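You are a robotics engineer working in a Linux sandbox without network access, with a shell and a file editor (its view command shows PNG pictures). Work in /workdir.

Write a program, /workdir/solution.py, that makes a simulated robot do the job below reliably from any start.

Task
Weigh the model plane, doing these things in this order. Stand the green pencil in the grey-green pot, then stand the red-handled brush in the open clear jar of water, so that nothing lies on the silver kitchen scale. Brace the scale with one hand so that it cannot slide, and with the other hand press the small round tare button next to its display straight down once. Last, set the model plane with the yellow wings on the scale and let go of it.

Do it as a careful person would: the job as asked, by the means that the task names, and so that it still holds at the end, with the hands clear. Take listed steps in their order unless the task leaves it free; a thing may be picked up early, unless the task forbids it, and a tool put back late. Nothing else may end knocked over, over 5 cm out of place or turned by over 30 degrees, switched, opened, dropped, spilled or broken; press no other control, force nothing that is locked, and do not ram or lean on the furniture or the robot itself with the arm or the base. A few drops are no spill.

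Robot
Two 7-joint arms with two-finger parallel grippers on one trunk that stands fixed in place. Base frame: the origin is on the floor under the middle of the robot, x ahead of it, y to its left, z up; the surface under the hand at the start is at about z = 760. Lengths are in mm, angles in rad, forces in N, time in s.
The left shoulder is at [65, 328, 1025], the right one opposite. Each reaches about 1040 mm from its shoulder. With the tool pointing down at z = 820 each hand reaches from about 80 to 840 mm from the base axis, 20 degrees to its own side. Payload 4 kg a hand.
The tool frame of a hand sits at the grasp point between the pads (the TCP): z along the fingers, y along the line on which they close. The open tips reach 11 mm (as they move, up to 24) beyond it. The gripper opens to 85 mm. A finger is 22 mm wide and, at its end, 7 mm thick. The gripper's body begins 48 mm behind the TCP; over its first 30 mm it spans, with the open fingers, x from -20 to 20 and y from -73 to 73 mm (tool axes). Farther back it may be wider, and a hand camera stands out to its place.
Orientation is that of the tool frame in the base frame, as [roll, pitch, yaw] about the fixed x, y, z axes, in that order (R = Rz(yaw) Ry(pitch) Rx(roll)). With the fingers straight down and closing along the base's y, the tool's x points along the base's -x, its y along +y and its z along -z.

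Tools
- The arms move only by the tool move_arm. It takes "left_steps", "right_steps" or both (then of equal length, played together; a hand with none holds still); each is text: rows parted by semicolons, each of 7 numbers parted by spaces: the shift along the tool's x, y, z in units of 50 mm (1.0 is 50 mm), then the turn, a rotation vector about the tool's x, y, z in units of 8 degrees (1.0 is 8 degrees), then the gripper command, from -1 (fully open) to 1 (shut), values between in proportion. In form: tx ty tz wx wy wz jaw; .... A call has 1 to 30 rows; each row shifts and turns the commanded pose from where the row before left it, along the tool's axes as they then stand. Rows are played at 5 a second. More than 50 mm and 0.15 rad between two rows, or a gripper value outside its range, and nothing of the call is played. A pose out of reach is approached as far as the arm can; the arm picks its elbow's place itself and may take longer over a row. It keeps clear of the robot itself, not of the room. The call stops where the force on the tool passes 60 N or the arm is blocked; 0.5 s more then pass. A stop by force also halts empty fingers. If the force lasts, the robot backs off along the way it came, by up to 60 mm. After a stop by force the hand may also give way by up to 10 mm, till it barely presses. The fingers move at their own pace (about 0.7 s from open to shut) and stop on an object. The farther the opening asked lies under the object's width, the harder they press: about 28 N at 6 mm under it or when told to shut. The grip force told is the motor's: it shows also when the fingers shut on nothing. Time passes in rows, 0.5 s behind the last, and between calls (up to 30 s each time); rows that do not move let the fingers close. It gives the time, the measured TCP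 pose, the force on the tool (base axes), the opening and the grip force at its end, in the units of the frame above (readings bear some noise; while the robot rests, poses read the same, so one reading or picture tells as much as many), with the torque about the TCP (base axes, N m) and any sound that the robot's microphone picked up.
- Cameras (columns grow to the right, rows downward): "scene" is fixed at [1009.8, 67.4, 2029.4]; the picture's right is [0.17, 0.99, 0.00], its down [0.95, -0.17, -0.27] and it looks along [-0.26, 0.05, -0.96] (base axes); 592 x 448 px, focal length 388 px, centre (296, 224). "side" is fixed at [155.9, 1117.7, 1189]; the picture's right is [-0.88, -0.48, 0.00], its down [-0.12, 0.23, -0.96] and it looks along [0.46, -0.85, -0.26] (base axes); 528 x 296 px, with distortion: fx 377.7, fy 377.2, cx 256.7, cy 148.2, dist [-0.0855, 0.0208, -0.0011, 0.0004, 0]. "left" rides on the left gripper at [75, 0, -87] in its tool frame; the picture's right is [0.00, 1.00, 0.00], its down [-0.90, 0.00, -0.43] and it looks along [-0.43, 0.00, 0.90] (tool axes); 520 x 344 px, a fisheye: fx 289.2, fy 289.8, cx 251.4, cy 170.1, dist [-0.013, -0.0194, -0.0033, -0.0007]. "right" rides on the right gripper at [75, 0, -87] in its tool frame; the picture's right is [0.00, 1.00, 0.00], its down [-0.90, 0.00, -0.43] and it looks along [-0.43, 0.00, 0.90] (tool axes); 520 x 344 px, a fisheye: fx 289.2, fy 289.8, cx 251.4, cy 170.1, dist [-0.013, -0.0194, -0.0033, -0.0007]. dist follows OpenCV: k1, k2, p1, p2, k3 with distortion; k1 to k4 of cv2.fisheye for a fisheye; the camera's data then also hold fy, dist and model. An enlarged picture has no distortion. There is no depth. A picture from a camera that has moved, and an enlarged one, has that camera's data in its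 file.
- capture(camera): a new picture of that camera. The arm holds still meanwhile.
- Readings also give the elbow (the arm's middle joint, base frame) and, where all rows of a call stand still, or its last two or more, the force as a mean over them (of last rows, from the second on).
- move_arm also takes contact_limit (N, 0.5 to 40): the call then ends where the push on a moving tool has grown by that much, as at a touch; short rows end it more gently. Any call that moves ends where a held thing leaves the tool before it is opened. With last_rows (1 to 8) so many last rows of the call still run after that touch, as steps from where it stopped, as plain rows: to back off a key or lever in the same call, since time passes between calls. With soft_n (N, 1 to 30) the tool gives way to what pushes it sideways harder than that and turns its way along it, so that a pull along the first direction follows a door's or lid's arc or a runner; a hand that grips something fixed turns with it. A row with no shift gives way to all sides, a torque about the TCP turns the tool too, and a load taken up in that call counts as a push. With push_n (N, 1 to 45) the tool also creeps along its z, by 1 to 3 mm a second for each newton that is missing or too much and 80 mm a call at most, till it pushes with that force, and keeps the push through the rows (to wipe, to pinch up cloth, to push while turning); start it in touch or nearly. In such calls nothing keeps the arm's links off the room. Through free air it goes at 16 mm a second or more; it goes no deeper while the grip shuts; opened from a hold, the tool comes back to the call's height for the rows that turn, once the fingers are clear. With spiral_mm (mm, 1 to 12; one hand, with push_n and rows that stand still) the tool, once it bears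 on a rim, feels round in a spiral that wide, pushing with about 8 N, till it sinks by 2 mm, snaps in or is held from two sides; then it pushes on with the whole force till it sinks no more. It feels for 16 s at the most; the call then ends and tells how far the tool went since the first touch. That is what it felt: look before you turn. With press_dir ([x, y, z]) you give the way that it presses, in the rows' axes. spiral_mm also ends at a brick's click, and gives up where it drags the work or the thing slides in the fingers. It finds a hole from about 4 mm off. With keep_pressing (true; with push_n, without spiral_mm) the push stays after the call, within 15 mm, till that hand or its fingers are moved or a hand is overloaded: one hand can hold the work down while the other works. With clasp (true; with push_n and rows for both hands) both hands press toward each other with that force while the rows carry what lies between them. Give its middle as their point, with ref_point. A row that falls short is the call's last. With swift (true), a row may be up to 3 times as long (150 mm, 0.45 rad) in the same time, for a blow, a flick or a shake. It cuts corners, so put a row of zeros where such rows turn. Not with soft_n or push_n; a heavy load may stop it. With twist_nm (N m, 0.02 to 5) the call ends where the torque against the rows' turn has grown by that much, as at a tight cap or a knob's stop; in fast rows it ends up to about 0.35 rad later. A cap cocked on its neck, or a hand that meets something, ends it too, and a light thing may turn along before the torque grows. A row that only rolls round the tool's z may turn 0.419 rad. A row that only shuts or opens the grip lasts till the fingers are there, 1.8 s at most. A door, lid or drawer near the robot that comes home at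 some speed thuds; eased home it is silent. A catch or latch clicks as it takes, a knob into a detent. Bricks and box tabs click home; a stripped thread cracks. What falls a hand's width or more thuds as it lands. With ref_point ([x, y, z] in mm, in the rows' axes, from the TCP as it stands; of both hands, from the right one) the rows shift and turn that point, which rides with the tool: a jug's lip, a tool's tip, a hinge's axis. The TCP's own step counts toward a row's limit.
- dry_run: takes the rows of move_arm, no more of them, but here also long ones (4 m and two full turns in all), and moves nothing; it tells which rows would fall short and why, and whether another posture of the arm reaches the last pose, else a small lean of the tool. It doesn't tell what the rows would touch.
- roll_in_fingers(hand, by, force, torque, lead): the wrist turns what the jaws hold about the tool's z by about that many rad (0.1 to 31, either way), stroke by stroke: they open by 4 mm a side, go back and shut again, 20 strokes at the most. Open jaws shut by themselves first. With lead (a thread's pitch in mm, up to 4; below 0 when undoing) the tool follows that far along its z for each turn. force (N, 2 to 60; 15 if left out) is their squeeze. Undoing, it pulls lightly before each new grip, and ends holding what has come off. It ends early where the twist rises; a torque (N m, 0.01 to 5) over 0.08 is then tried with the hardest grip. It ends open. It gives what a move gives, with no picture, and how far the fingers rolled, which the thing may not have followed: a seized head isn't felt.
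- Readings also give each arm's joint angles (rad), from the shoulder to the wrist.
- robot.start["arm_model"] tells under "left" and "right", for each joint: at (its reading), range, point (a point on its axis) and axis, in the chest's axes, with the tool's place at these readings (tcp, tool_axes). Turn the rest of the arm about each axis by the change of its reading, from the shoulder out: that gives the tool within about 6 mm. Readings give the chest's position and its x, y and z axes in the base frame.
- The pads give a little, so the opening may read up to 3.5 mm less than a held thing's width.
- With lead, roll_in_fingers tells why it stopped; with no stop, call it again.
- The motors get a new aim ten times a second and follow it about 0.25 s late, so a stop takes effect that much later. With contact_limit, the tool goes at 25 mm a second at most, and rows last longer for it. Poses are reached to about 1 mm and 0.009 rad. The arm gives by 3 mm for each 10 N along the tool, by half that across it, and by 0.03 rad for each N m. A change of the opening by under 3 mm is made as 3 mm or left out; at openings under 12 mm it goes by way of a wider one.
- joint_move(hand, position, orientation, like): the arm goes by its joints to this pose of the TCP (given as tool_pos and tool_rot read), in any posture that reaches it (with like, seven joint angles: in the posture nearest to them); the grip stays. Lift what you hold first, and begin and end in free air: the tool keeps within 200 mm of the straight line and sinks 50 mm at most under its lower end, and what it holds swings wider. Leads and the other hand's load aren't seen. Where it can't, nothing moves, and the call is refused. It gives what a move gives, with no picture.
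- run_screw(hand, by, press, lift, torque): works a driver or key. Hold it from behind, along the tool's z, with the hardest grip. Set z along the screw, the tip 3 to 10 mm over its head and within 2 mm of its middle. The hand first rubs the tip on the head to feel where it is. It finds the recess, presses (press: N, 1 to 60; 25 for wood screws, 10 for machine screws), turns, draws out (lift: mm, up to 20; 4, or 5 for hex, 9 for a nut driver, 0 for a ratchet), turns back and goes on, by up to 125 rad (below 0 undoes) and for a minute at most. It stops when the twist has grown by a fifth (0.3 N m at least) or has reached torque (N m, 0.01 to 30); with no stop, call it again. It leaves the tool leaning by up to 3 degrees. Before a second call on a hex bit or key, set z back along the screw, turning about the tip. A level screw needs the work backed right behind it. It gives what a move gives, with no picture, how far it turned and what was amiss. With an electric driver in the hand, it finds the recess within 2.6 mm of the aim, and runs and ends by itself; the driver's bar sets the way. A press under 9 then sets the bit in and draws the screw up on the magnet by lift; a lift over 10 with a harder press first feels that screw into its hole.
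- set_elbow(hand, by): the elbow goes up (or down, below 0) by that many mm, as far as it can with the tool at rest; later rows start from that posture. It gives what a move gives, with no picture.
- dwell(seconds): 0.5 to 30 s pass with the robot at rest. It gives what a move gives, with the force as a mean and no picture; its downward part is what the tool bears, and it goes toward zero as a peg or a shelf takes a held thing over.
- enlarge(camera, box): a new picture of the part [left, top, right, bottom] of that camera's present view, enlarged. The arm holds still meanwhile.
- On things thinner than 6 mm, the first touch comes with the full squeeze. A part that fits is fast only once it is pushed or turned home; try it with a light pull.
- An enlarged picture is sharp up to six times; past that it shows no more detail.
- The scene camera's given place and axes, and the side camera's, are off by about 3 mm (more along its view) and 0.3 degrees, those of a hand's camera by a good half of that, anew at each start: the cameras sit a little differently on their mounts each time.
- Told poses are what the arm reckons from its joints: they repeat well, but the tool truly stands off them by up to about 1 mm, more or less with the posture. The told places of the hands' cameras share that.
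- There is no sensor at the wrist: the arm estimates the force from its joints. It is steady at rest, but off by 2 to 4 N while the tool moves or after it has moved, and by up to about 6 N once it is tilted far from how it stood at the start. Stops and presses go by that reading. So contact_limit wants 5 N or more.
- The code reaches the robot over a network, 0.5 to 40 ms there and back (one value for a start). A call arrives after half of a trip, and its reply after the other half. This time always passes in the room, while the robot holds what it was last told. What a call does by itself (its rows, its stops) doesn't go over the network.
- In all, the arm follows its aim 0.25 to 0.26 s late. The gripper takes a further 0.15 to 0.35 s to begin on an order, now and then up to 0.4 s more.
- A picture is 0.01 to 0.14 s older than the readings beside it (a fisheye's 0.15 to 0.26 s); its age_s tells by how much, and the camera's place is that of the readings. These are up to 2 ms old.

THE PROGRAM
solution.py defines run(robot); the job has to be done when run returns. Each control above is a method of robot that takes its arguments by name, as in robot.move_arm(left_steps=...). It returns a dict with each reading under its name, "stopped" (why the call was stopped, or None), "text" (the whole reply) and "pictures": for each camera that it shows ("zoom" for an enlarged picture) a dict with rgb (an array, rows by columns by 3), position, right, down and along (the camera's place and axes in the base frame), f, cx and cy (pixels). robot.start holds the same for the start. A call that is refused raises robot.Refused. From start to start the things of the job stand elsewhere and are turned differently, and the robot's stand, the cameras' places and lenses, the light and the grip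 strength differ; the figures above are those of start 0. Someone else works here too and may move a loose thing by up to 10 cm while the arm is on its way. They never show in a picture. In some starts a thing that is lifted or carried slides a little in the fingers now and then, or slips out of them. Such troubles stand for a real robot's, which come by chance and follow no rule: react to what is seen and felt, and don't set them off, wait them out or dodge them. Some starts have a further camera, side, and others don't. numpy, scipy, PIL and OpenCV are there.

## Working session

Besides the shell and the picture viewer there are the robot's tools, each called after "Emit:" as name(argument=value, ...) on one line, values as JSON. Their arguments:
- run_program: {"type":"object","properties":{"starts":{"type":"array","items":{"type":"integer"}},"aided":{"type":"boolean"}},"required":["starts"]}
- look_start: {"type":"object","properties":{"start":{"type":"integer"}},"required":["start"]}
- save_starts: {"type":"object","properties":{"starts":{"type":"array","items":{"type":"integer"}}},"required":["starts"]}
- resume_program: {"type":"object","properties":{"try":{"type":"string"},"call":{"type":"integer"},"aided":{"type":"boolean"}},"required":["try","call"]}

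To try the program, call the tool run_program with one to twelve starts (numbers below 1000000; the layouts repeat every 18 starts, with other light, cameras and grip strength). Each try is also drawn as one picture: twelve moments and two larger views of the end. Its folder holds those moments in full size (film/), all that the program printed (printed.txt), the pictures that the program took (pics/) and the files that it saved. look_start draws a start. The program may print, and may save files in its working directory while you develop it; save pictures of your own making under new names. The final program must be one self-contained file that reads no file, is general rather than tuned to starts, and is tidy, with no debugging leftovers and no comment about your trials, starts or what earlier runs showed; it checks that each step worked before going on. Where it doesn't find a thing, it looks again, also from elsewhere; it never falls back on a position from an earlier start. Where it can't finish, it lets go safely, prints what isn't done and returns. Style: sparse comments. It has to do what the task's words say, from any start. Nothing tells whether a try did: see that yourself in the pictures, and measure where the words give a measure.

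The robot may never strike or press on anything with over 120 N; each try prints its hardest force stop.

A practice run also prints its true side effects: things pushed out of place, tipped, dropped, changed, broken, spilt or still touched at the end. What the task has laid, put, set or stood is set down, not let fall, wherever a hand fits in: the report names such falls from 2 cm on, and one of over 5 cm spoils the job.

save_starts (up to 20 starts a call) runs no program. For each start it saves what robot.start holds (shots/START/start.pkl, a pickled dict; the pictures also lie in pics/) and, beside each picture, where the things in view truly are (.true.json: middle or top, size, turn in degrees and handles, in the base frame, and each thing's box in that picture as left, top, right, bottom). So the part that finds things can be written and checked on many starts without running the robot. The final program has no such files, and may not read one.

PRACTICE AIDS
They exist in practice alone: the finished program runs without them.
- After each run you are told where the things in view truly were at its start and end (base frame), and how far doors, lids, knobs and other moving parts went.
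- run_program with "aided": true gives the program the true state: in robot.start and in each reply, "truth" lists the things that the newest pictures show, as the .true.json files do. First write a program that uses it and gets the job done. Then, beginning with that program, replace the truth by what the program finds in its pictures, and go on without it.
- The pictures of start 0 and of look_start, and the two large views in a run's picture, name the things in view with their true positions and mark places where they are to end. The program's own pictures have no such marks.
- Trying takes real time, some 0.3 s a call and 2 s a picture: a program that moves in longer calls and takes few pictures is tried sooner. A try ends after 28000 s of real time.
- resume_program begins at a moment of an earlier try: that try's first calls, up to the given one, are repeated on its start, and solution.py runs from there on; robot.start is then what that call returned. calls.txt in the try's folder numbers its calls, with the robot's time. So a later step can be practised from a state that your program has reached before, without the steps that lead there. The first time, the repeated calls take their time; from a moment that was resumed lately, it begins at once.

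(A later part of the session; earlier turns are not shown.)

View /workdir/view/sc0.png

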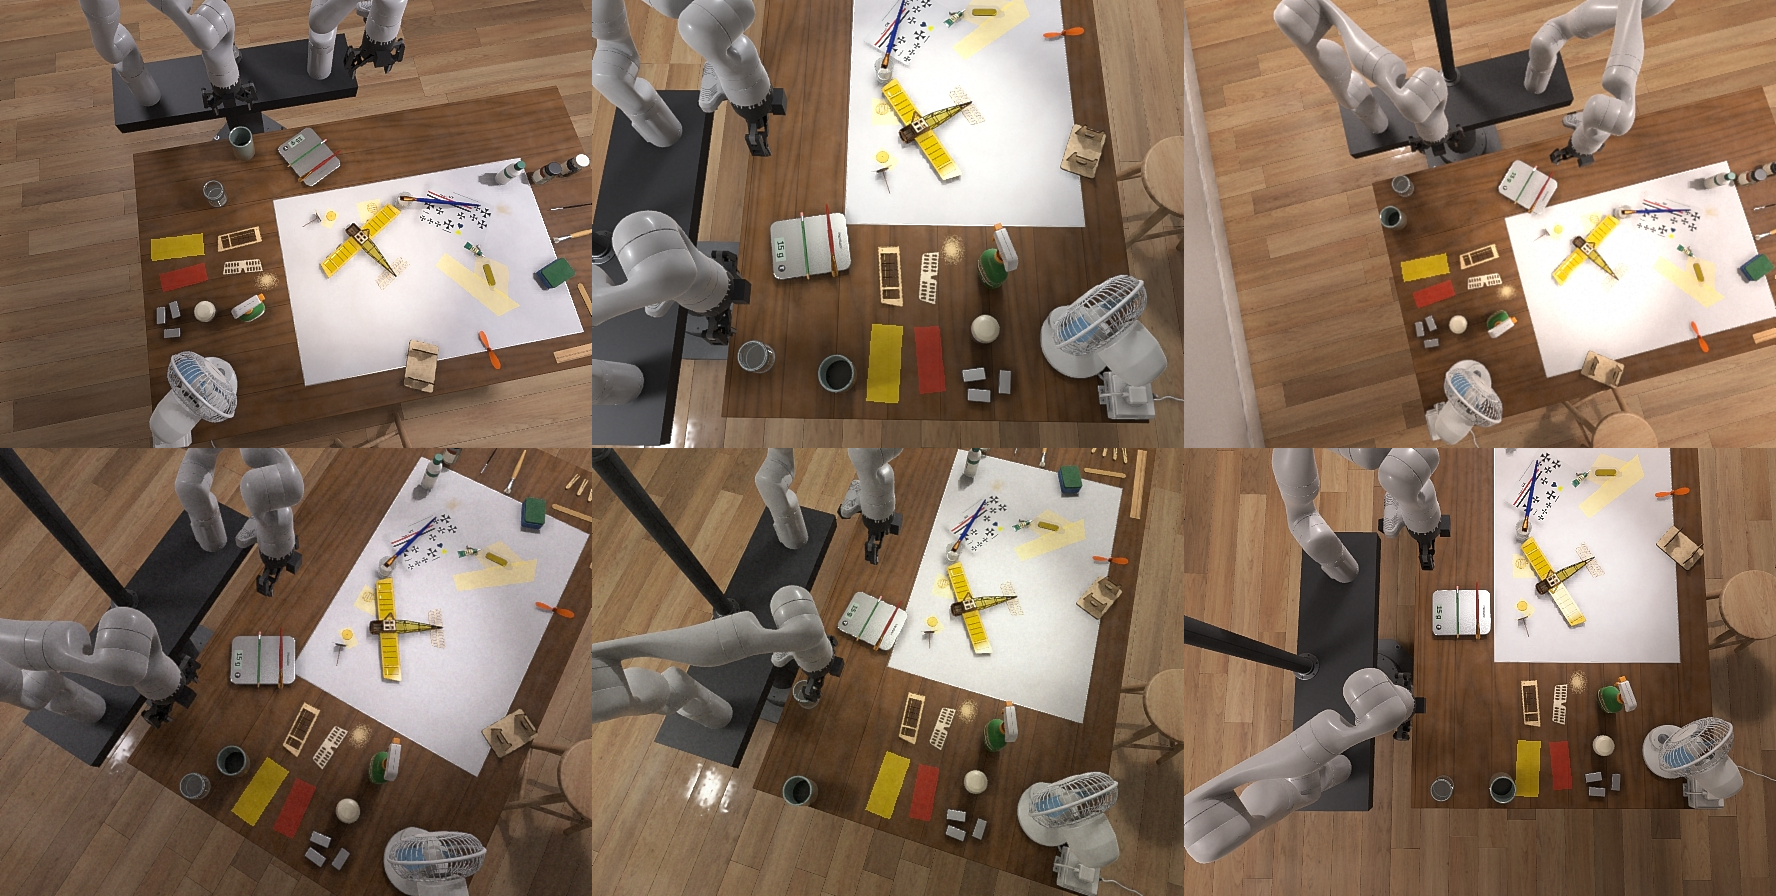

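View /workdir/view/sc1.png

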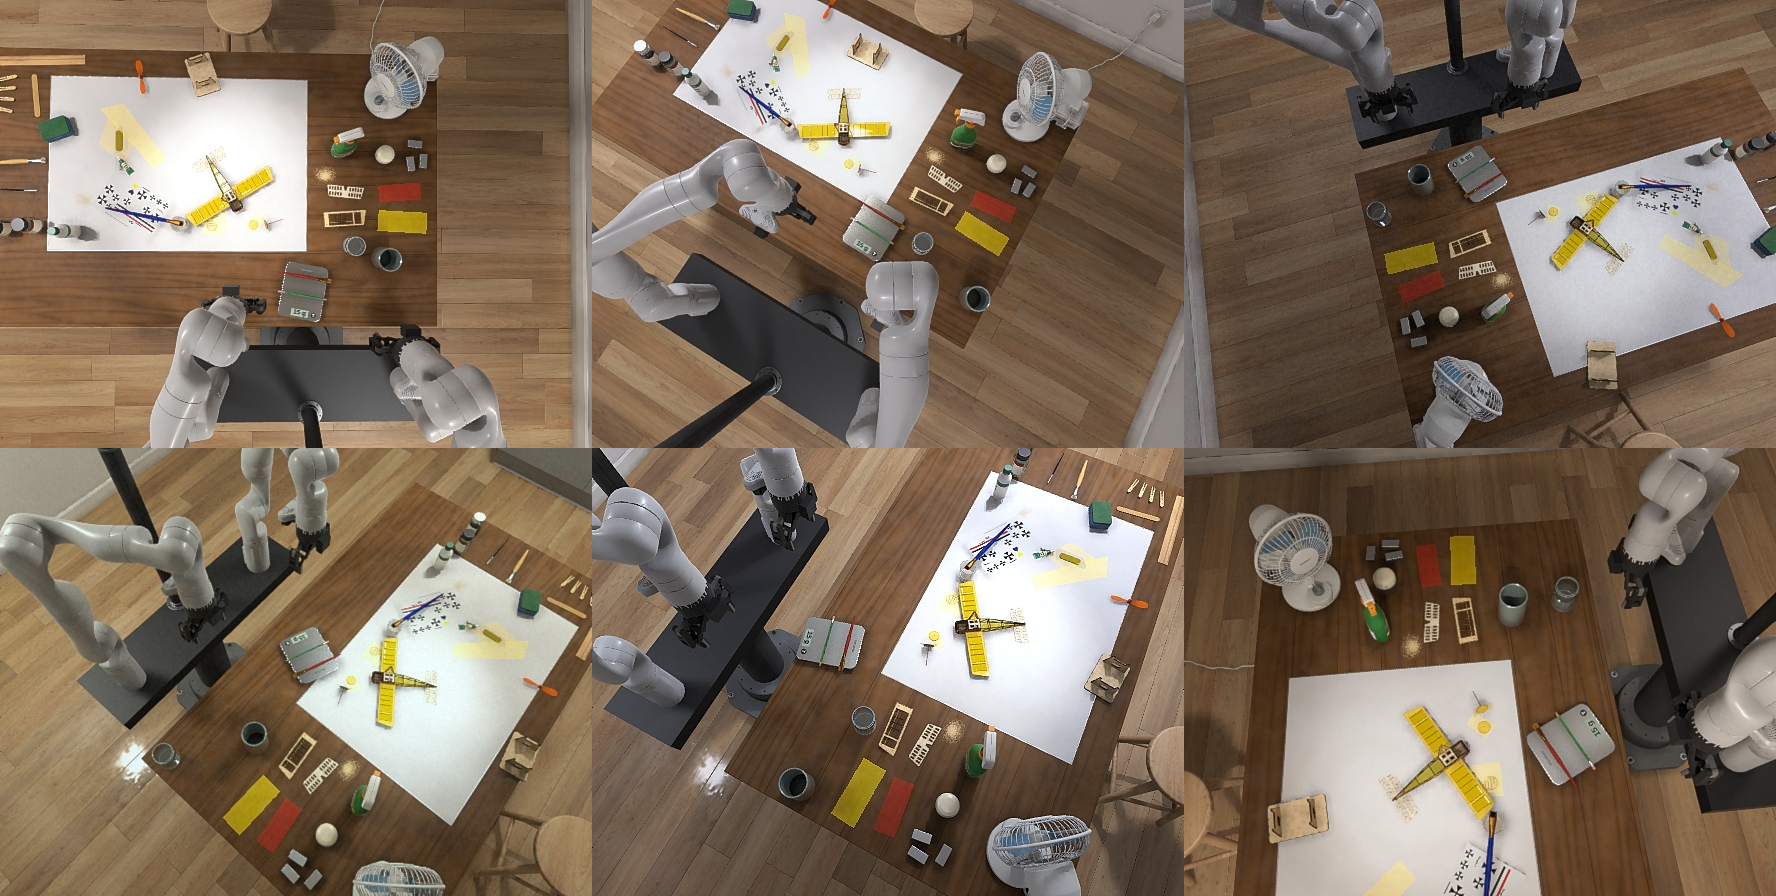

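View /workdir/view/sc2.png

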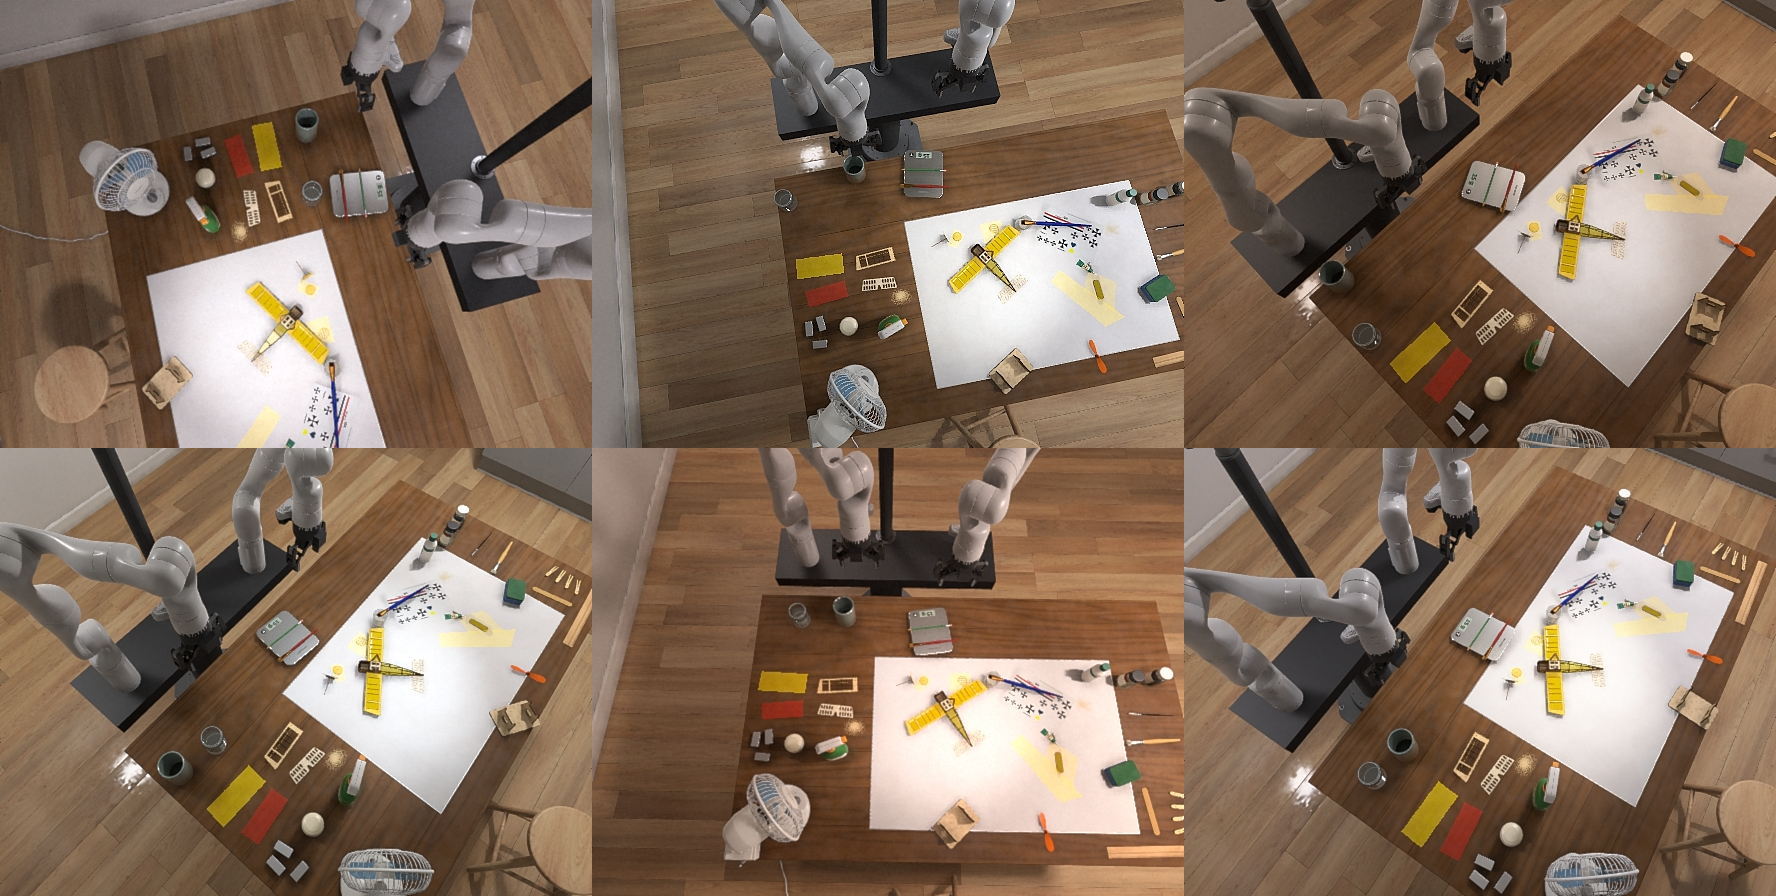

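```bash
cd /workdir && cat > solution.py <<'E'
import numpy as np, pickle
def proj(p,X):
    d=np.array(X,float)-p['position']
    return p['cx']+p['f']*d@p['right']/(d@p['along']),p['cy']+p['f']*d@p['down']/(d@p['along'])
def run(robot):
    print([m for m in dir(robot) if not m.startswith('_')])
    T={t['name']:t for t in robot.start['truth']} if isinstance(robot.start['truth'],list) else None
    print(robot.start['truth'])
    out={}
    for cam in ('scene','side'):
        p=robot.start['pictures'][cam]
        for n,r in (('kitchen scale',150),('model plane',220),('brush pot',100),('rinsing jar',100)):
            c=T[n]['centre']
            u,v=proj(p,c)
            h=r*p['f']/np.linalg.norm(c-p['position'])
            rep=robot.enlarge(camera=cam,box=[int(u-h),int(v-h*.76),int(u+h),int(v+h*.76)])
            print(rep['text'],{k:(v if k!='rgb' else v.shape) for k,v in rep['pictures']['zoom'].items()}, list(rep))
            out[cam,n]=rep
    pickle.dump(out,open('zooms.pkl','wb'))
E
```

```text
(no output)
```

Emit:
run_program(starts=[0], aided=true)

```text
start 0: the program ran to its end; ended at 0 s after 8 calls; force stops 0; side effects: none; picture: runs/002_start0/film.png
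truly, at the start (base frame, mm): pencil middle [419.0, 213.0, 782.0], turned -63.0 degrees; brush pot middle [364.0, -4.0, 815.0], turned 45.0 degrees; model stand middle [1178.0, 428.0, 789.0], turned 66.0 degrees; dope brush middle [475.0, 248.0, 783.0], turned -63.0 degrees; rinsing jar middle [523.0, -120.0, 804.0], turned 104.0 degrees; kitchen scale middle [430.0, 219.0, 769.0], turned -63.0 degrees; kitchen scale tare button middle [387.0, 142.0, 779.0], slid to -0.0 (shut 0.0, open 2.0); model plane middle [804.0, 362.0, 793.0], turned -58.0 degrees; wing frame middle [680.0, -70.0, 762.0], turned -86.0 degrees; tissue scrap middle [655.0, 209.0, 780.0], its own corners [[628.0, 196.0, 793.0], [680.0, 213.0, 801.0], [679.0, 227.0, 768.0], [629.0, 211.0, 761.0]], 41% lying open
truly, at the end (base frame, mm): pencil middle [419.0, 213.0, 782.0], turned -63.0 degrees; brush pot middle [364.0, -4.0, 815.0], turned 45.0 degrees; model stand middle [1178.0, 428.0, 789.0], turned 66.0 degrees; dope brush middle [475.0, 248.0, 783.0], turned -63.0 degrees; rinsing jar middle [523.0, -120.0, 804.0], turned 104.0 degrees; kitchen scale middle [430.0, 219.0, 769.0], turned -63.0 degrees; kitchen scale tare button middle [387.0, 142.0, 779.0], slid to -0.0 (shut 0.0, open 2.0); model plane middle [804.0, 362.0, 793.0], turned -58.0 degrees; wing frame middle [680.0, -70.0, 762.0], turned -86.0 degrees; tissue scrap middle [655.0, 209.0, 780.0], its own corners [[628.0, 196.0, 793.0], [680.0, 213.0, 801.0], [679.0, 227.0, 768.0], [629.0, 211.0, 761.0]], 41% lying open
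truly, parts that move: kitchen scale tare button slides from 0 (shut) to 2 (open) mm: -0 at the start, -0 to -0 on the way, -0 at the end
50.0, 'cy': 106.5, 'age_s': 0.093, 'rgb': (448, 592, 3)} ['stopped', 'text', '4.44 times; it has an f, cx and cy of its own', 'truth', 'pictures']
10.42 times; it has an f, cx and cy of its own {'position': array([1009.8,   67.4, 2029.4]), 'right': array([0.1722, 0.9851, 0.    ]), 'down': array([ 0.9489, -0.1659, -0.2685]), 'along': array([-0.2645,  0.0462, -0.9633]), 'f': 4041.6, 'cx': 848.2, 'cy': 1062.7, 'age_s': 0.08, 'rgb': (448, 592, 3)} ['stopped', 'text', '10.42 times; it has an f, cx and cy of its own', 'truth', 'pictures']
10.03 times; it has an f, cx and cy of its own {'position': array([1009.8,   67.4, 2029.4]), 'right': array([0.1722, 0.9851, 0.    ]), 'down': array([ 0.9489, -0.1659, -0.2685]), 'along': array([-0.2645,  0.0462, -0.9633]), 'f': 3892.4, 'cx': 1103.7, 'cy': 535.1, 'age_s': 0.086, 'rgb': (448, 592, 3)} ['stopped', 'text', '10.03 times; it has an f, cx and cy of its own', 'truth', 'pictures']
3.45 times; it has an f, cx and cy of its own {'position': array([ 155.9, 1117.7, 1189. ]), 'right': array([-0.8796, -0.4757,  0.    ]), 'down': array([-0.1247,  0.2306, -0.965 ]), 'along': array([ 0.459 , -0.8489, -0.2622]), 'f': 1302.9, 'cx': 17.9, 'cy': -68.5, 'age_s': 0.067, 'rgb': (296, 528, 3)} ['stopped', 'text', '3.45 times; it has an f, cx and cy of its own', 'truth', 'pictures']
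2.45 times; it has an f, cx and cy of its own {'position': array([ 155.9, 1117.7, 1189. ]), 'right': array([-0.8796, -0.4757,  0.    ]), 'down': array([-0.1247,  0.2306, -0.965 ]), 'along': array([ 0.459 , -0.8489, -0.2622]), 'f': 926.9, 'cx': 457.6, 'cy': 32.6, 'age_s': 0.097, 'rgb': (296, 528, 3)} ['stopped', 'text', '2.45 times; it has an f, cx and cy of its own', 'truth', 'pictures']
6.06 times; it has an f, cx and cy of its own {'position': array([ 155.9, 1117.7, 1189. ]), 'right': array([-0.8796, -0.4757,  0.    ]), 'down': array([-0.1247,  0.2306, -0.965 ]), 'along': array([ 0.459 , -0.8489, -0.2622]), 'f': 2290.5, 'cx': -439.4, 'cy': -4.9, 'age_s': 0.084, 'rgb': (296, 528, 3)} ['stopped', 'text', '6.06 times; it has an f, cx and cy of its own', 'truth', 'pictures']
6.83 times; it has an f, cx and cy of its own {'position': array([ 155.9, 1117.7, 1189. ]), 'right': array([-0.8796, -0.4757,  0.    ]), 'down': array([-0.1247,  0.2306, -0.965 ]), 'along': array([ 0.459 , -0.8489, -0.2622]), 'f': 2579.2, 'cx': -252.9, 'cy': 69.8, 'age_s': 0.08, 'rgb': (296, 528, 3)} ['stopped', 'text', '6.83 times; it has an f, cx and cy of its own', 'truth', 'pictures']
```

```bash
cd /workdir && ls -R runs/002_start0; head -c 1500 runs/002_start0/printed.txt; cat runs/002_start0/calls.txt; python3 -c "
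import cv2,numpy as np,glob
f=sorted(glob.glob('runs/002_start0/pics/*zoom*.png'));print(f)
im=[cv2.imread(x) for x in f]
cv2.imwrite('view/a.png',np.vstack([np.hstack(im[:2]),np.hstack(im[2:4])]))
cv2.imwrite('view/b.png',np.vstack([np.hstack(im[4:6]),np.hstack(im[6:8])]))
"
```

```text
runs/002_start0:
calls.txt
film
film.png
pics
printed.txt
solution.py
zooms.pkl

runs/002_start0/film:
00_0s.png
01_0s.png
02_0s.png
03_0s.png
04_0s.png
05_0s.png
06_0s.png
07_0s.png
08_0s.png
09_0s.png
10_0s.png
11_0s.png

runs/002_start0/pics:
000_left.json
000_left.png
000_right.json
000_right.png
000_scene.json
000_scene.png
000_side.json
000_side.png
001_zoom.json
001_zoom.png
002_zoom.json
002_zoom.png
003_zoom.json
003_zoom.png
004_zoom.json
004_zoom.png
005_zoom.json
005_zoom.png
006_zoom.json
006_zoom.png
007_zoom.json
007_zoom.png
008_zoom.json
008_zoom.png
['Refused', 'start']
[{'name': 'pencil', 'centre': [419.0, 213.0, 782.0], 'size': [172.0, 8.0, 8.0], 'yaw': -63.0, 'tilt': 0, 'foot_top_z': [778.0, 786.0]}, {'name': 'brush pot', 'centre': [364.0, -4.0, 815.0], 'size': [76.0, 76.0, 110.0], 'yaw': 45.0, 'tilt': 0, 'foot_top_z': [760.0, 870.0]}, {'name': 'model stand', 'centre': [1178.0, 428.0, 789.0], 'size': [90.0, 140.0, 58.0], 'yaw': 66.0, 'tilt': 0, 'foot_top_z': [760.0, 818.0]}, {'name': 'dope brush', 'centre': [475.0, 248.0, 783.0], 'size': [190.0, 14.0, 11.0], 'yaw': -63.0, 'tilt': 1, 'foot_top_z': [777.0, 790.0]}, {'name': 'rinsing jar', 'centre': [523.0, -120.0, 804.0], 'size': [68.0, 68.0, 88.0], 'yaw': 104.0, 'tilt': 0, 'foot_top_z': [760.0, 848.0]}, {'name': 'kitchen scale', 'centre': [430.0, 219.0, 769.0], 'size': [150.0, 190.0, 18.0], 'yaw': -63.0, 'tilt': 0, 'foot_top_z': [760.0, 778.0]}, {'name': 'kitchen scale tare button', 'centre': [387.0, 142.0, 779.0], 'handles':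 [[387.0, 142.0, 781.0]], 'moves': 'slides', 'axis': [0.0, 0.0, -1.0], 'now': -0.0, 'shut_open': [0.0, 2.0]}, {'name': 'model plane', 'centre': [804.0, 362.0, 793.0], 'size': [337.0, 225.0, 66.0], 'yaw': -58.0, 'tilt': 0, 'foot_top_z': [760.0, 826.0]}, {'name': 'wing frame', 'centre': [680.0, -70.0, 762.0], 'size': [150.0, 53.0, 6.0], 'yaw': -86.0, 'tilt': 7, 'foot_top_z': [756.0, 768.0]}, {'name': 'tissue scrap', 'centre': [655.0, 209.0, 780.0], 'corners': [[680.0, 213.0, 801.0], [679.0, 227.0, 768.0], [629.0, 211.0, 761.0], [628.0, 196.0, 793.0]]1 0.0 s enlarge
2 0.1 s enlarge
3 0.1 s enlarge
4 0.1 s enlarge
5 0.1 s enlarge
6 0.2 s enlarge
7 0.2 s enlarge
8 0.2 s enlarge
['runs/002_start0/pics/001_zoom.png', 'runs/002_start0/pics/002_zoom.png', 'runs/002_start0/pics/003_zoom.png', 'runs/002_start0/pics/004_zoom.png', 'runs/002_start0/pics/005_zoom.png', 'runs/002_start0/pics/006_zoom.png', 'runs/002_start0/pics/007_zoom.png', 'runs/002_start0/pics/008_zoom.png']
```

View /workdir/view/a.png

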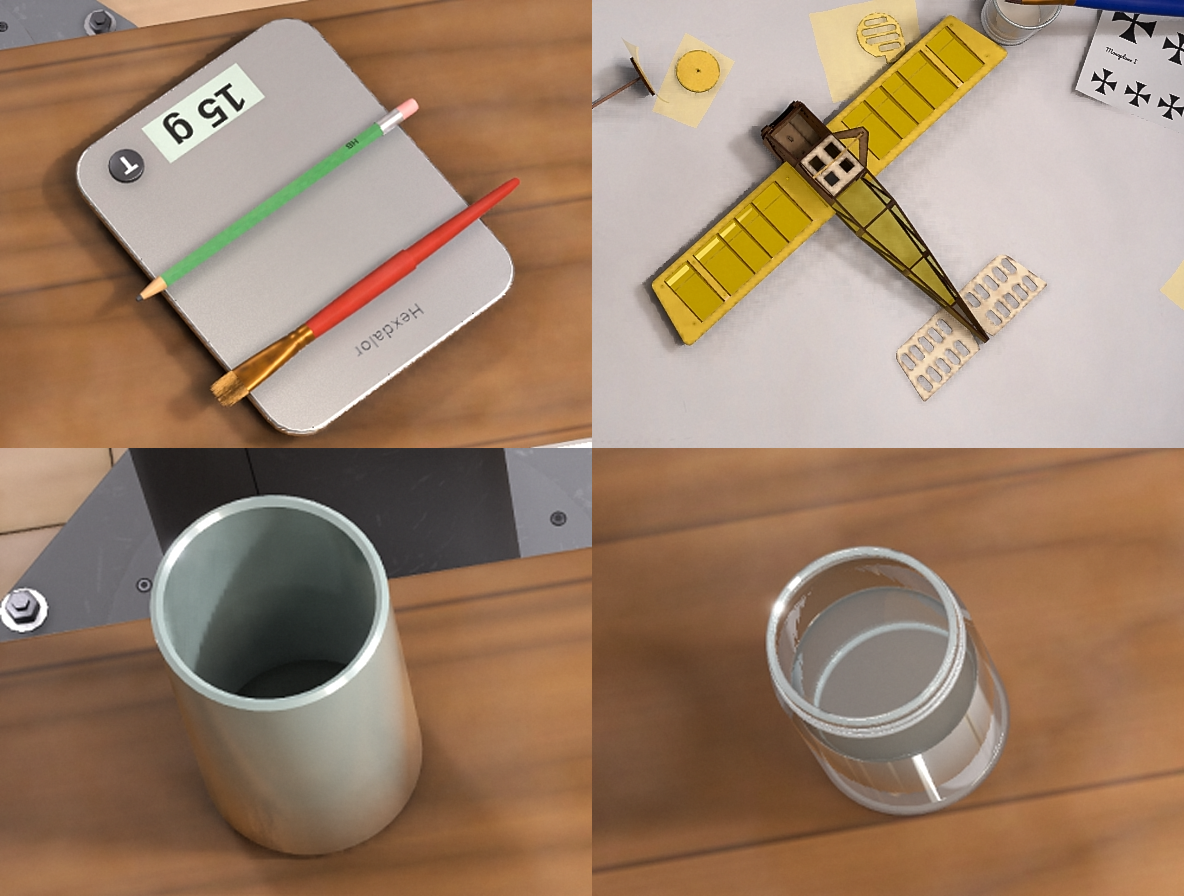

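View /workdir/view/b.png

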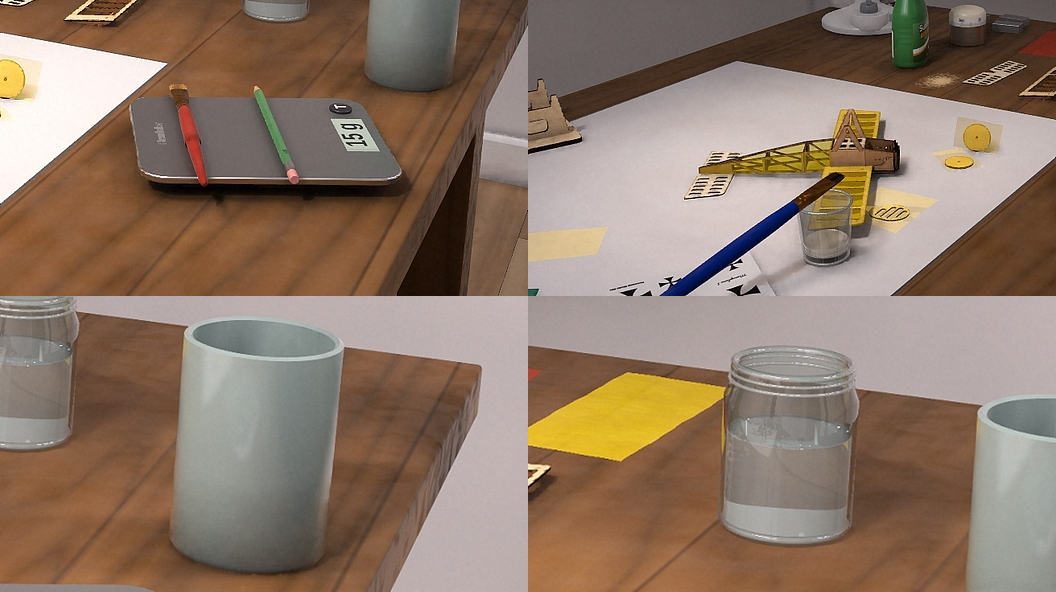

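```bash
cd /workdir && cat > dev/lib0.py <<'E'
import numpy as np, pickle, time, cv2
from scipy.spatial.transform import Rotation as Rot
UP=np.array([0,0,1.])
def unit(v): v=np.asarray(v,float); return v/np.linalg.norm(v)
def frame(z,x):
    z=unit(z); x=np.asarray(x,float); x=unit(x-z*(x@z)); return np.column_stack([x,np.cross(z,x),z])
class B:
    def __init__(s,robot):
        s.r=robot; s.now=dict(robot.start); s.jaw={'left':-1,'right':-1}; s.log=[]
    def upd(s,rep,tag=''):
        s.now.update({k:v for k,v in rep.items() if k!='pictures'}); s.log.append((tag,rep)); return rep
    def pose(s,h): return np.array(s.now[h+'_tool_pos']),Rot.from_euler('xyz',s.now[h+'_tool_rot']).as_matrix()
    def rows(s,h,way,step=40,turn=.13,jaw=None,hold=0):
        p,R=s.pose(h); out=[]
        if jaw is not None: s.jaw[h]=jaw
        for p1,R1 in way:
            p1=np.array(p1,float)
            w=Rot.from_matrix(R.T@R1).as_rotvec(); n=int(max(1,np.ceil(max(np.linalg.norm(p1-p)/step,np.linalg.norm(w)/turn))))
            for i in range(n):
                out.append([*(R.T@(p1-p)/n/50),*(np.degrees(w)/n/8),s.jaw[h]]); R=R@Rot.from_rotvec(w/n).as_matrix()
            p=p1
        out+= [[0]*6+[s.jaw[h]]]*hold
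        return '; '.join(' '.join(f'{x:.5f}' for x in r) for r in out)
    def go(s,h,way,step=40,turn=.13,jaw=None,hold=0,**k):
        t=time.time()
        rep=s.upd(s.r.move_arm(**{h+'_steps':s.rows(h,way,step,turn,jaw,hold)},**k),'go')
        print('go',h,np.round(way[-1][0],1) if way else None,'->',rep[h+'_tool_pos'],rep[h+'_tool_rot'],'F',rep[h+'_contact_force'],'op',rep[h+'_opening'],rep[h+'_grip_force'],'q',rep[h+'_joint angles'],rep['stopped'],rep['clock'],list(rep['pictures']),round(time.time()-t,1))
        return rep
    def save(s): pickle.dump(s.log,open('log.pkl','wb'))
E
cat dev/lib0.py - > solution.py <<'E'
def run(robot):
    b=B(robot)
    D=frame([0,0,-1],[-1,0,0])
    r=robot.dry_run(left_steps=b.rows('left',[([700,300,950],D)],400,1)); print(r)
    r=robot.dry_run(left_steps=b.rows('left',[([700,300,950],D),([1000,300,950],D)],100,1)); print(r)
    r=robot.dry_run(left_steps=b.rows('left',[([500,300,950],frame([0,0,-1],[0,-1,0]))],400,.5)); print(r)
    r=robot.dry_run(left_steps=b.rows('left',[([500,300,950],frame([0,0,-1],[0,1,0]))],400,.5)); print(r)
    t=np.array([.848,.53,0]); sp=np.array([.53,-.848,0]); c=np.array([804,362,0.])
    R=frame([0,0,-1],-t)
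    r=b.go('left',[(c-t*50+UP*950,R)]); print(r['text']); print([k for k in r])
    b.upd(robot.enlarge(camera='left',box=[130,40,390,212]))
    r=b.go('left',[(c-t*50+UP*870,R)])
    r=b.upd(robot.capture(camera='left')); print(r['text'],list(r))
    r=b.upd(robot.enlarge(camera='left',box=[0,0,130,86]));print(r['text'],{k:v for k,v in r['pictures']['zoom'].items() if k!='rgb'})
    r=b.go('left',[(c-t*160+UP*880,frame(t*.4-UP,-t))])
    r=b.upd(robot.enlarge(camera='left',box=[170,60,350,200]))
    r=b.go('left',[(c-t*260+UP*1000,frame(-UP,-t))])
    for j in (0,.5,.8,1,-1):
        b.go('left',[],jaw=j,hold=1)
    t0=time.time()
    R=frame([.3,.9,-.45],[0,0,1])
    try:
        r=b.upd(robot.joint_move(hand='right',position=[800,150,900],orientation=list(Rot.from_matrix(R).as_euler('xyz'))));print(r['text'],time.time()-t0)
        r=b.upd(robot.capture(camera='right'))
    except robot.Refused as e: print('refused',e)
    r=b.upd(robot.enlarge(camera='side',box=[135,175,225,230]))
    b.save()
E
```

```text
(no output)
```

Emit:
run_program(starts=[0], aided=true)

```text
start 0: the program ran to its end; ended at 18 s after 20 calls; force stops 0; side effects: none; picture: runs/003_start0/film.png
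truly, at the start (base frame, mm): pencil middle [419.0, 213.0, 782.0], turned -63.0 degrees; brush pot middle [364.0, -4.0, 815.0], turned 45.0 degrees; model stand middle [1178.0, 428.0, 789.0], turned 66.0 degrees; dope brush middle [475.0, 248.0, 783.0], turned -63.0 degrees; rinsing jar middle [523.0, -120.0, 804.0], turned 104.0 degrees; kitchen scale middle [430.0, 219.0, 769.0], turned -63.0 degrees; kitchen scale tare button middle [387.0, 142.0, 779.0], slid to -0.0 (shut 0.0, open 2.0); model plane middle [804.0, 362.0, 793.0], turned -58.0 degrees; wing frame middle [680.0, -70.0, 762.0], turned -86.0 degrees; tissue scrap middle [655.0, 209.0, 780.0], its own corners [[628.0, 196.0, 793.0], [680.0, 213.0, 801.0], [679.0, 227.0, 768.0], [629.0, 211.0, 761.0]], 41% lying open
truly, at the end (base frame, mm): pencil middle [419.0, 213.0, 782.0], turned -63.0 degrees; brush pot middle [364.0, -4.0, 815.0], turned 45.0 degrees; model stand middle [1178.0, 428.0, 789.0], turned 66.0 degrees; dope brush middle [475.0, 248.0, 783.0], turned -63.0 degrees; rinsing jar middle [523.0, -120.0, 804.0], turned 104.0 degrees; kitchen scale middle [430.0, 219.0, 769.0], turned -63.0 degrees; model plane middle [804.0, 362.0, 793.0], turned -58.0 degrees; cocktail stick middle [667.0, 179.0, 769.0], turned 17.0 degrees; tissue scrap middle [655.0, 209.0, 780.0], its own corners [[628.0, 196.0, 793.0], [680.0, 213.0, 801.0], [679.0, 227.0, 768.0], [629.0, 211.0, 761.0]], 41% lying open; wheel on a stick middle [657.0, 208.0, 776.0], turned 17.0 degrees; water mister trigger middle [910.0, -21.0, 940.0], turned to -0.0 degrees (shut 0.0, open 20.0); tissue scrap middle [664.0, 246.0, 762.0], its own corners [[653.0, 282.0, 762.0], [624.0, 249.0, 761.0], [681.0, 212.0, 760.0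], [700.0, 242.0, 761.0]], 100% lying open; wheel middle [656.0, 253.0, 761.0], turned -70.0 degrees; water mister middle [920.0, -50.0, 872.0], turned -70.0 degrees; tailplane frame middle [775.0, -70.0, 761.0], turned -95.0 degrees; wing frame middle [680.0, -70.0, 762.0], turned -86.0 degrees
truly, parts that move: kitchen scale tare button slides from 0 (shut) to 2 (open) mm: -0 at the start, -0 to -0 on the way, -0 at the end; water mister trigger turns from 0 (shut) to 20 (open) degrees: -0 at the start, -0 to -0 on the way, -0 at the end
oints allow a turn about the tool's z of", 'chest position', 'chest axes', 'truth', 'pictures']
go left [761.6 335.5 870. ] -> [761.2, 336.5, 869.9] [3.138, 0.002, -2.587] F [0.2, 0.5, 1.2] op 85.1 0.0 q [2.922, -1.293, 1.941, 0.466, 1.124, 1.66, 2.374] None 4.7 [] 0.9
taken ['stopped', 'text', 'taken', 'truth', 'pictures']
1.50 times; it has an f, cx and cy of its own {'position': array([696.9, 296.8, 957.4]), 'right': array([-0.5264,  0.8502,  0.0035]), 'down': array([0.7667, 0.473 , 0.4342]), 'along': array([ 0.3674,  0.2313, -0.9008]), 'f': 434.9, 'cx': 721.2, 'cy': 573.0, 'age_s': 0.222}
go left [668.3 277.2 880. ] -> [668.7, 277.1, 880.1] [-3.139, 0.386, -2.576] F [0.7, 1.9, -1.0] op 85.1 0.0 q [2.749, -0.974, 2.012, 1.529, 1.325, 1.213, 1.553] None 6.4 [] 1.3
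go left [ 583.5  224.2 1000. ] -> [584.4, 224.6, 1001.3] [-3.142, -0.005, -2.59] F [0.2, 2.3, -1.2] op 85.1 0.2 q [2.731, -0.904, 1.773, 1.239, 0.876, 1.623, 1.812] None 7.9 [] 1.0
go left None -> [584.4, 224.3, 1001.2] [-3.142, -0.005, -2.59] F [0.2, 2.2, -1.3] op 42.4 0.0 q [2.731, -0.906, 1.773, 1.239, 0.876, 1.623, 1.812] None 9.2 [] 0.8
go left None -> [584.4, 224.3, 1001.3] [-3.142, -0.005, -2.59] F [0.3, 2.0, -1.3] op 21.1 0.1 q [2.731, -0.906, 1.773, 1.239, 0.876, 1.623, 1.812] None 10.5 [] 0.8
go left None -> [584.4, 224.3, 1001.3] [-3.142, -0.005, -2.59] F [0.2, 2.2, -1.3] op 8.8 0.1 q [2.731, -0.906, 1.773, 1.239, 0.876, 1.623, 1.812] None 11.4 [] 0.6
go left None -> [584.4, 224.3, 1001.3] [-3.142, -0.005, -2.59] F [0.2, 2.2, -1.3] op 0.0 22.4 q [2.731, -0.906, 1.773, 1.239, 0.876, 1.623, 1.812] None 12.5 [] 1.0
go left None -> [584.4, 224.3, 1001.3] [-3.142, -0.005, -2.59] F [0.1, 2.1, -1.3] op 85.1 0.0 q [2.731, -0.906, 1.773, 1.239, 0.876, 1.623, 1.812] None 14.0 [] 1.1
clock: 17.8
left_tool_pos: [584.4, 224.2, 1001.3]
left_tool_rot: [-3.142, -0.005, -2.59]
left_contact_force: [-0.2, 2.4, -1.8]
left_torque: [-0.55, 0.03, 0.03]
left_opening: 85.1
left_grip_force: 0.2
left_joint angles: [2.731, -0.906, 1.773, 1.239, 0.876, 1.623, 1.812]
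left_elbow: [365.1, 447.9, 1290.0]
right_tool_pos: [800.4, 149.1, 900.1]
right_tool_rot: [3.135, -1.128, 1.253]
right_contact_force: [-1.7, -1.0, 0.4]
right_torque: [0.17, -0.16, -0.11]
right_opening: 85.1
right_grip_force: 0.2
right_joint angles: [0.209, 1.272, -0.358, 0.737, -0.967, 0.71, 1.672]
right_elbow: [453.9, -252.0, 1151.0]
chest position: [0.1, -0.0, 1024.9]
chest axes: [[1.0, 0.0, 0.0], [0.0, 1.0, 0.0], [0.0, 0.0, 1.0]] 3.055121898651123
```

```bash
cd /workdir && head -c 4200 runs/003_start0/printed.txt | cut -c1-900; ls runs/003_start0/pics; cat > dev/mont.py <<'E'
import cv2,numpy as np,sys,glob
def mont(ims,cols,out,size=None,labels=None):
    size=size or (max(i.shape[1] for i in ims),max(i.shape[0] for i in ims))
    t=[]
    for k,i in enumerate(ims):
        if i.ndim==2: i=cv2.cvtColor(i,cv2.COLOR_GRAY2BGR)
        s=min(size[0]/i.shape[1],size[1]/i.shape[0])
        j=cv2.resize(i,(int(i.shape[1]*s),int(i.shape[0]*s)),interpolation=cv2.INTER_AREA if s<1 else cv2.INTER_CUBIC)
        c=np.zeros((size[1],size[0],3),np.uint8); c[:j.shape[0],:j.shape[1]]=j
        if labels: cv2.putText(c,str(labels[k]),(3,14),0,.5,(0,0,0),3);cv2.putText(c,str(labels[k]),(3,14),0,.5,(0,255,255),1)
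        t.append(c)
    while len(t)%cols: t.append(np.zeros_like(t[0]))
    cv2.imwrite(out,np.vstack([np.hstack(t[i:i+cols]) for i in range(0,len(t),cols)]))
if __name__=='__main__':
    fs=sys.argv[4:]
    mont([cv2.imread(f) for f in fs],int(sys.argv[2]),sys.argv[1],tuple(map(int,sys.argv[3].split('x'))) if 'x' in sys.argv[3] else None,[f.split('/')[1][-12:]+' '+f.split('/')[-1][:-4] for f in fs])
E
python3 dev/mont.py view/a.png 3 - $(ls runs/003_start0/pics/*.png | grep -v 000_)
```

```text
{'stopped': None, 'text': 'every row is in reach', 'every row is in reach': '', 'truth': [{'name': 'pencil', 'centre': [419.0, 213.0, 782.0], 'size': [172.0, 8.0, 8.0], 'yaw': -63.0, 'tilt': 0, 'foot_top_z': [778.0, 786.0]}, {'name': 'brush pot', 'centre': [364.0, -4.0, 815.0], 'size': [76.0, 76.0, 110.0], 'yaw': 45.0, 'tilt': 0, 'foot_top_z': [760.0, 870.0]}, {'name': 'model stand', 'centre': [1178.0, 428.0, 789.0], 'size': [90.0, 140.0, 58.0], 'yaw': 66.0, 'tilt': 0, 'foot_top_z': [760.0, 818.0]}, {'name': 'dope brush', 'centre': [475.0, 248.0, 783.0], 'size': [190.0, 14.0, 11.0], 'yaw': -63.0, 'tilt': 1, 'foot_top_z': [777.0, 790.0]}, {'name': 'rinsing jar', 'centre': [523.0, -120.0, 804.0], 'size': [68.0, 68.0, 88.0], 'yaw': 104.0, 'tilt': 0, 'foot_top_z': [760.0, 848.0]}, {'name': 'kitchen scale', 'centre': [430.0, 219.0, 769.0], 'size': [150.0, 190.0, 18.0], 'yaw': -63.0, 'tilt': 0
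{'stopped': None, 'text': 'left hand would fall short: row 5, 6, 7 (row 5: joint 1 at its end (1 is at the shoulder); short by 46.0 mm and 0.0 rad; no clear posture reaches the last pose from here)', 'left hand would fall short': 'row 5, 6, 7 (row 5: joint 1 at its end (1 is at the shoulder); short by 46.0 mm and 0.0 rad; no clear posture reaches the last pose from here)', 'truth': [{'name': 'pencil', 'centre': [419.0, 213.0, 782.0], 'size': [172.0, 8.0, 8.0], 'yaw': -63.0, 'tilt': 0, 'foot_top_z': [778.0, 786.0]}, {'name': 'brush pot', 'centre': [364.0, -4.0, 815.0], 'size': [76.0, 76.0, 110.0], 'yaw': 45.0, 'tilt': 0, 'foot_top_z': [760.0, 870.0]}, {'name': 'model stand', 'centre': [1178.0, 428.0, 789.0], 'size': [90.0, 140.0, 58.0], 'yaw': 66.0, 'tilt': 0, 'foot_top_z': [760.0, 818.0]}, {'name': 'dope brush', 'centre': [475.0, 248.0, 783.0], 'size': [190.0, 14.0, 11.0], 'yaw': -63.0, 
{'stopped': None, 'text': 'every row is in reach', 'every row is in reach': '', 'truth': [{'name': 'pencil', 'centre': [419.0, 213.0, 782.0], 'size': [172.0, 8.0, 8.0], 'yaw': -63.0, 'tilt': 0, 'foot_top_z': [778.0, 786.0]}, {'name': 'brush pot', 'centre': [364.0, -4.0, 815.0], 'size': [76.0, 76.0, 110.0], 'yaw': 45.0, 'tilt': 0, 'foot_top_z': [760.0, 870.0]}, {'name': 'model stand', 'centre': [1178.0, 428.0, 789.0], 'size': [90.0, 140.
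000_left.json
000_left.png
000_right.json
000_right.png
000_scene.json
000_scene.png
000_side.json
000_side.png
006_zoom.json
006_zoom.png
008_left.json
008_left.png
009_zoom.json
009_zoom.png
012_zoom.json
012_zoom.png
022_right.json
022_right.png
023_zoom.json
023_zoom.png
```

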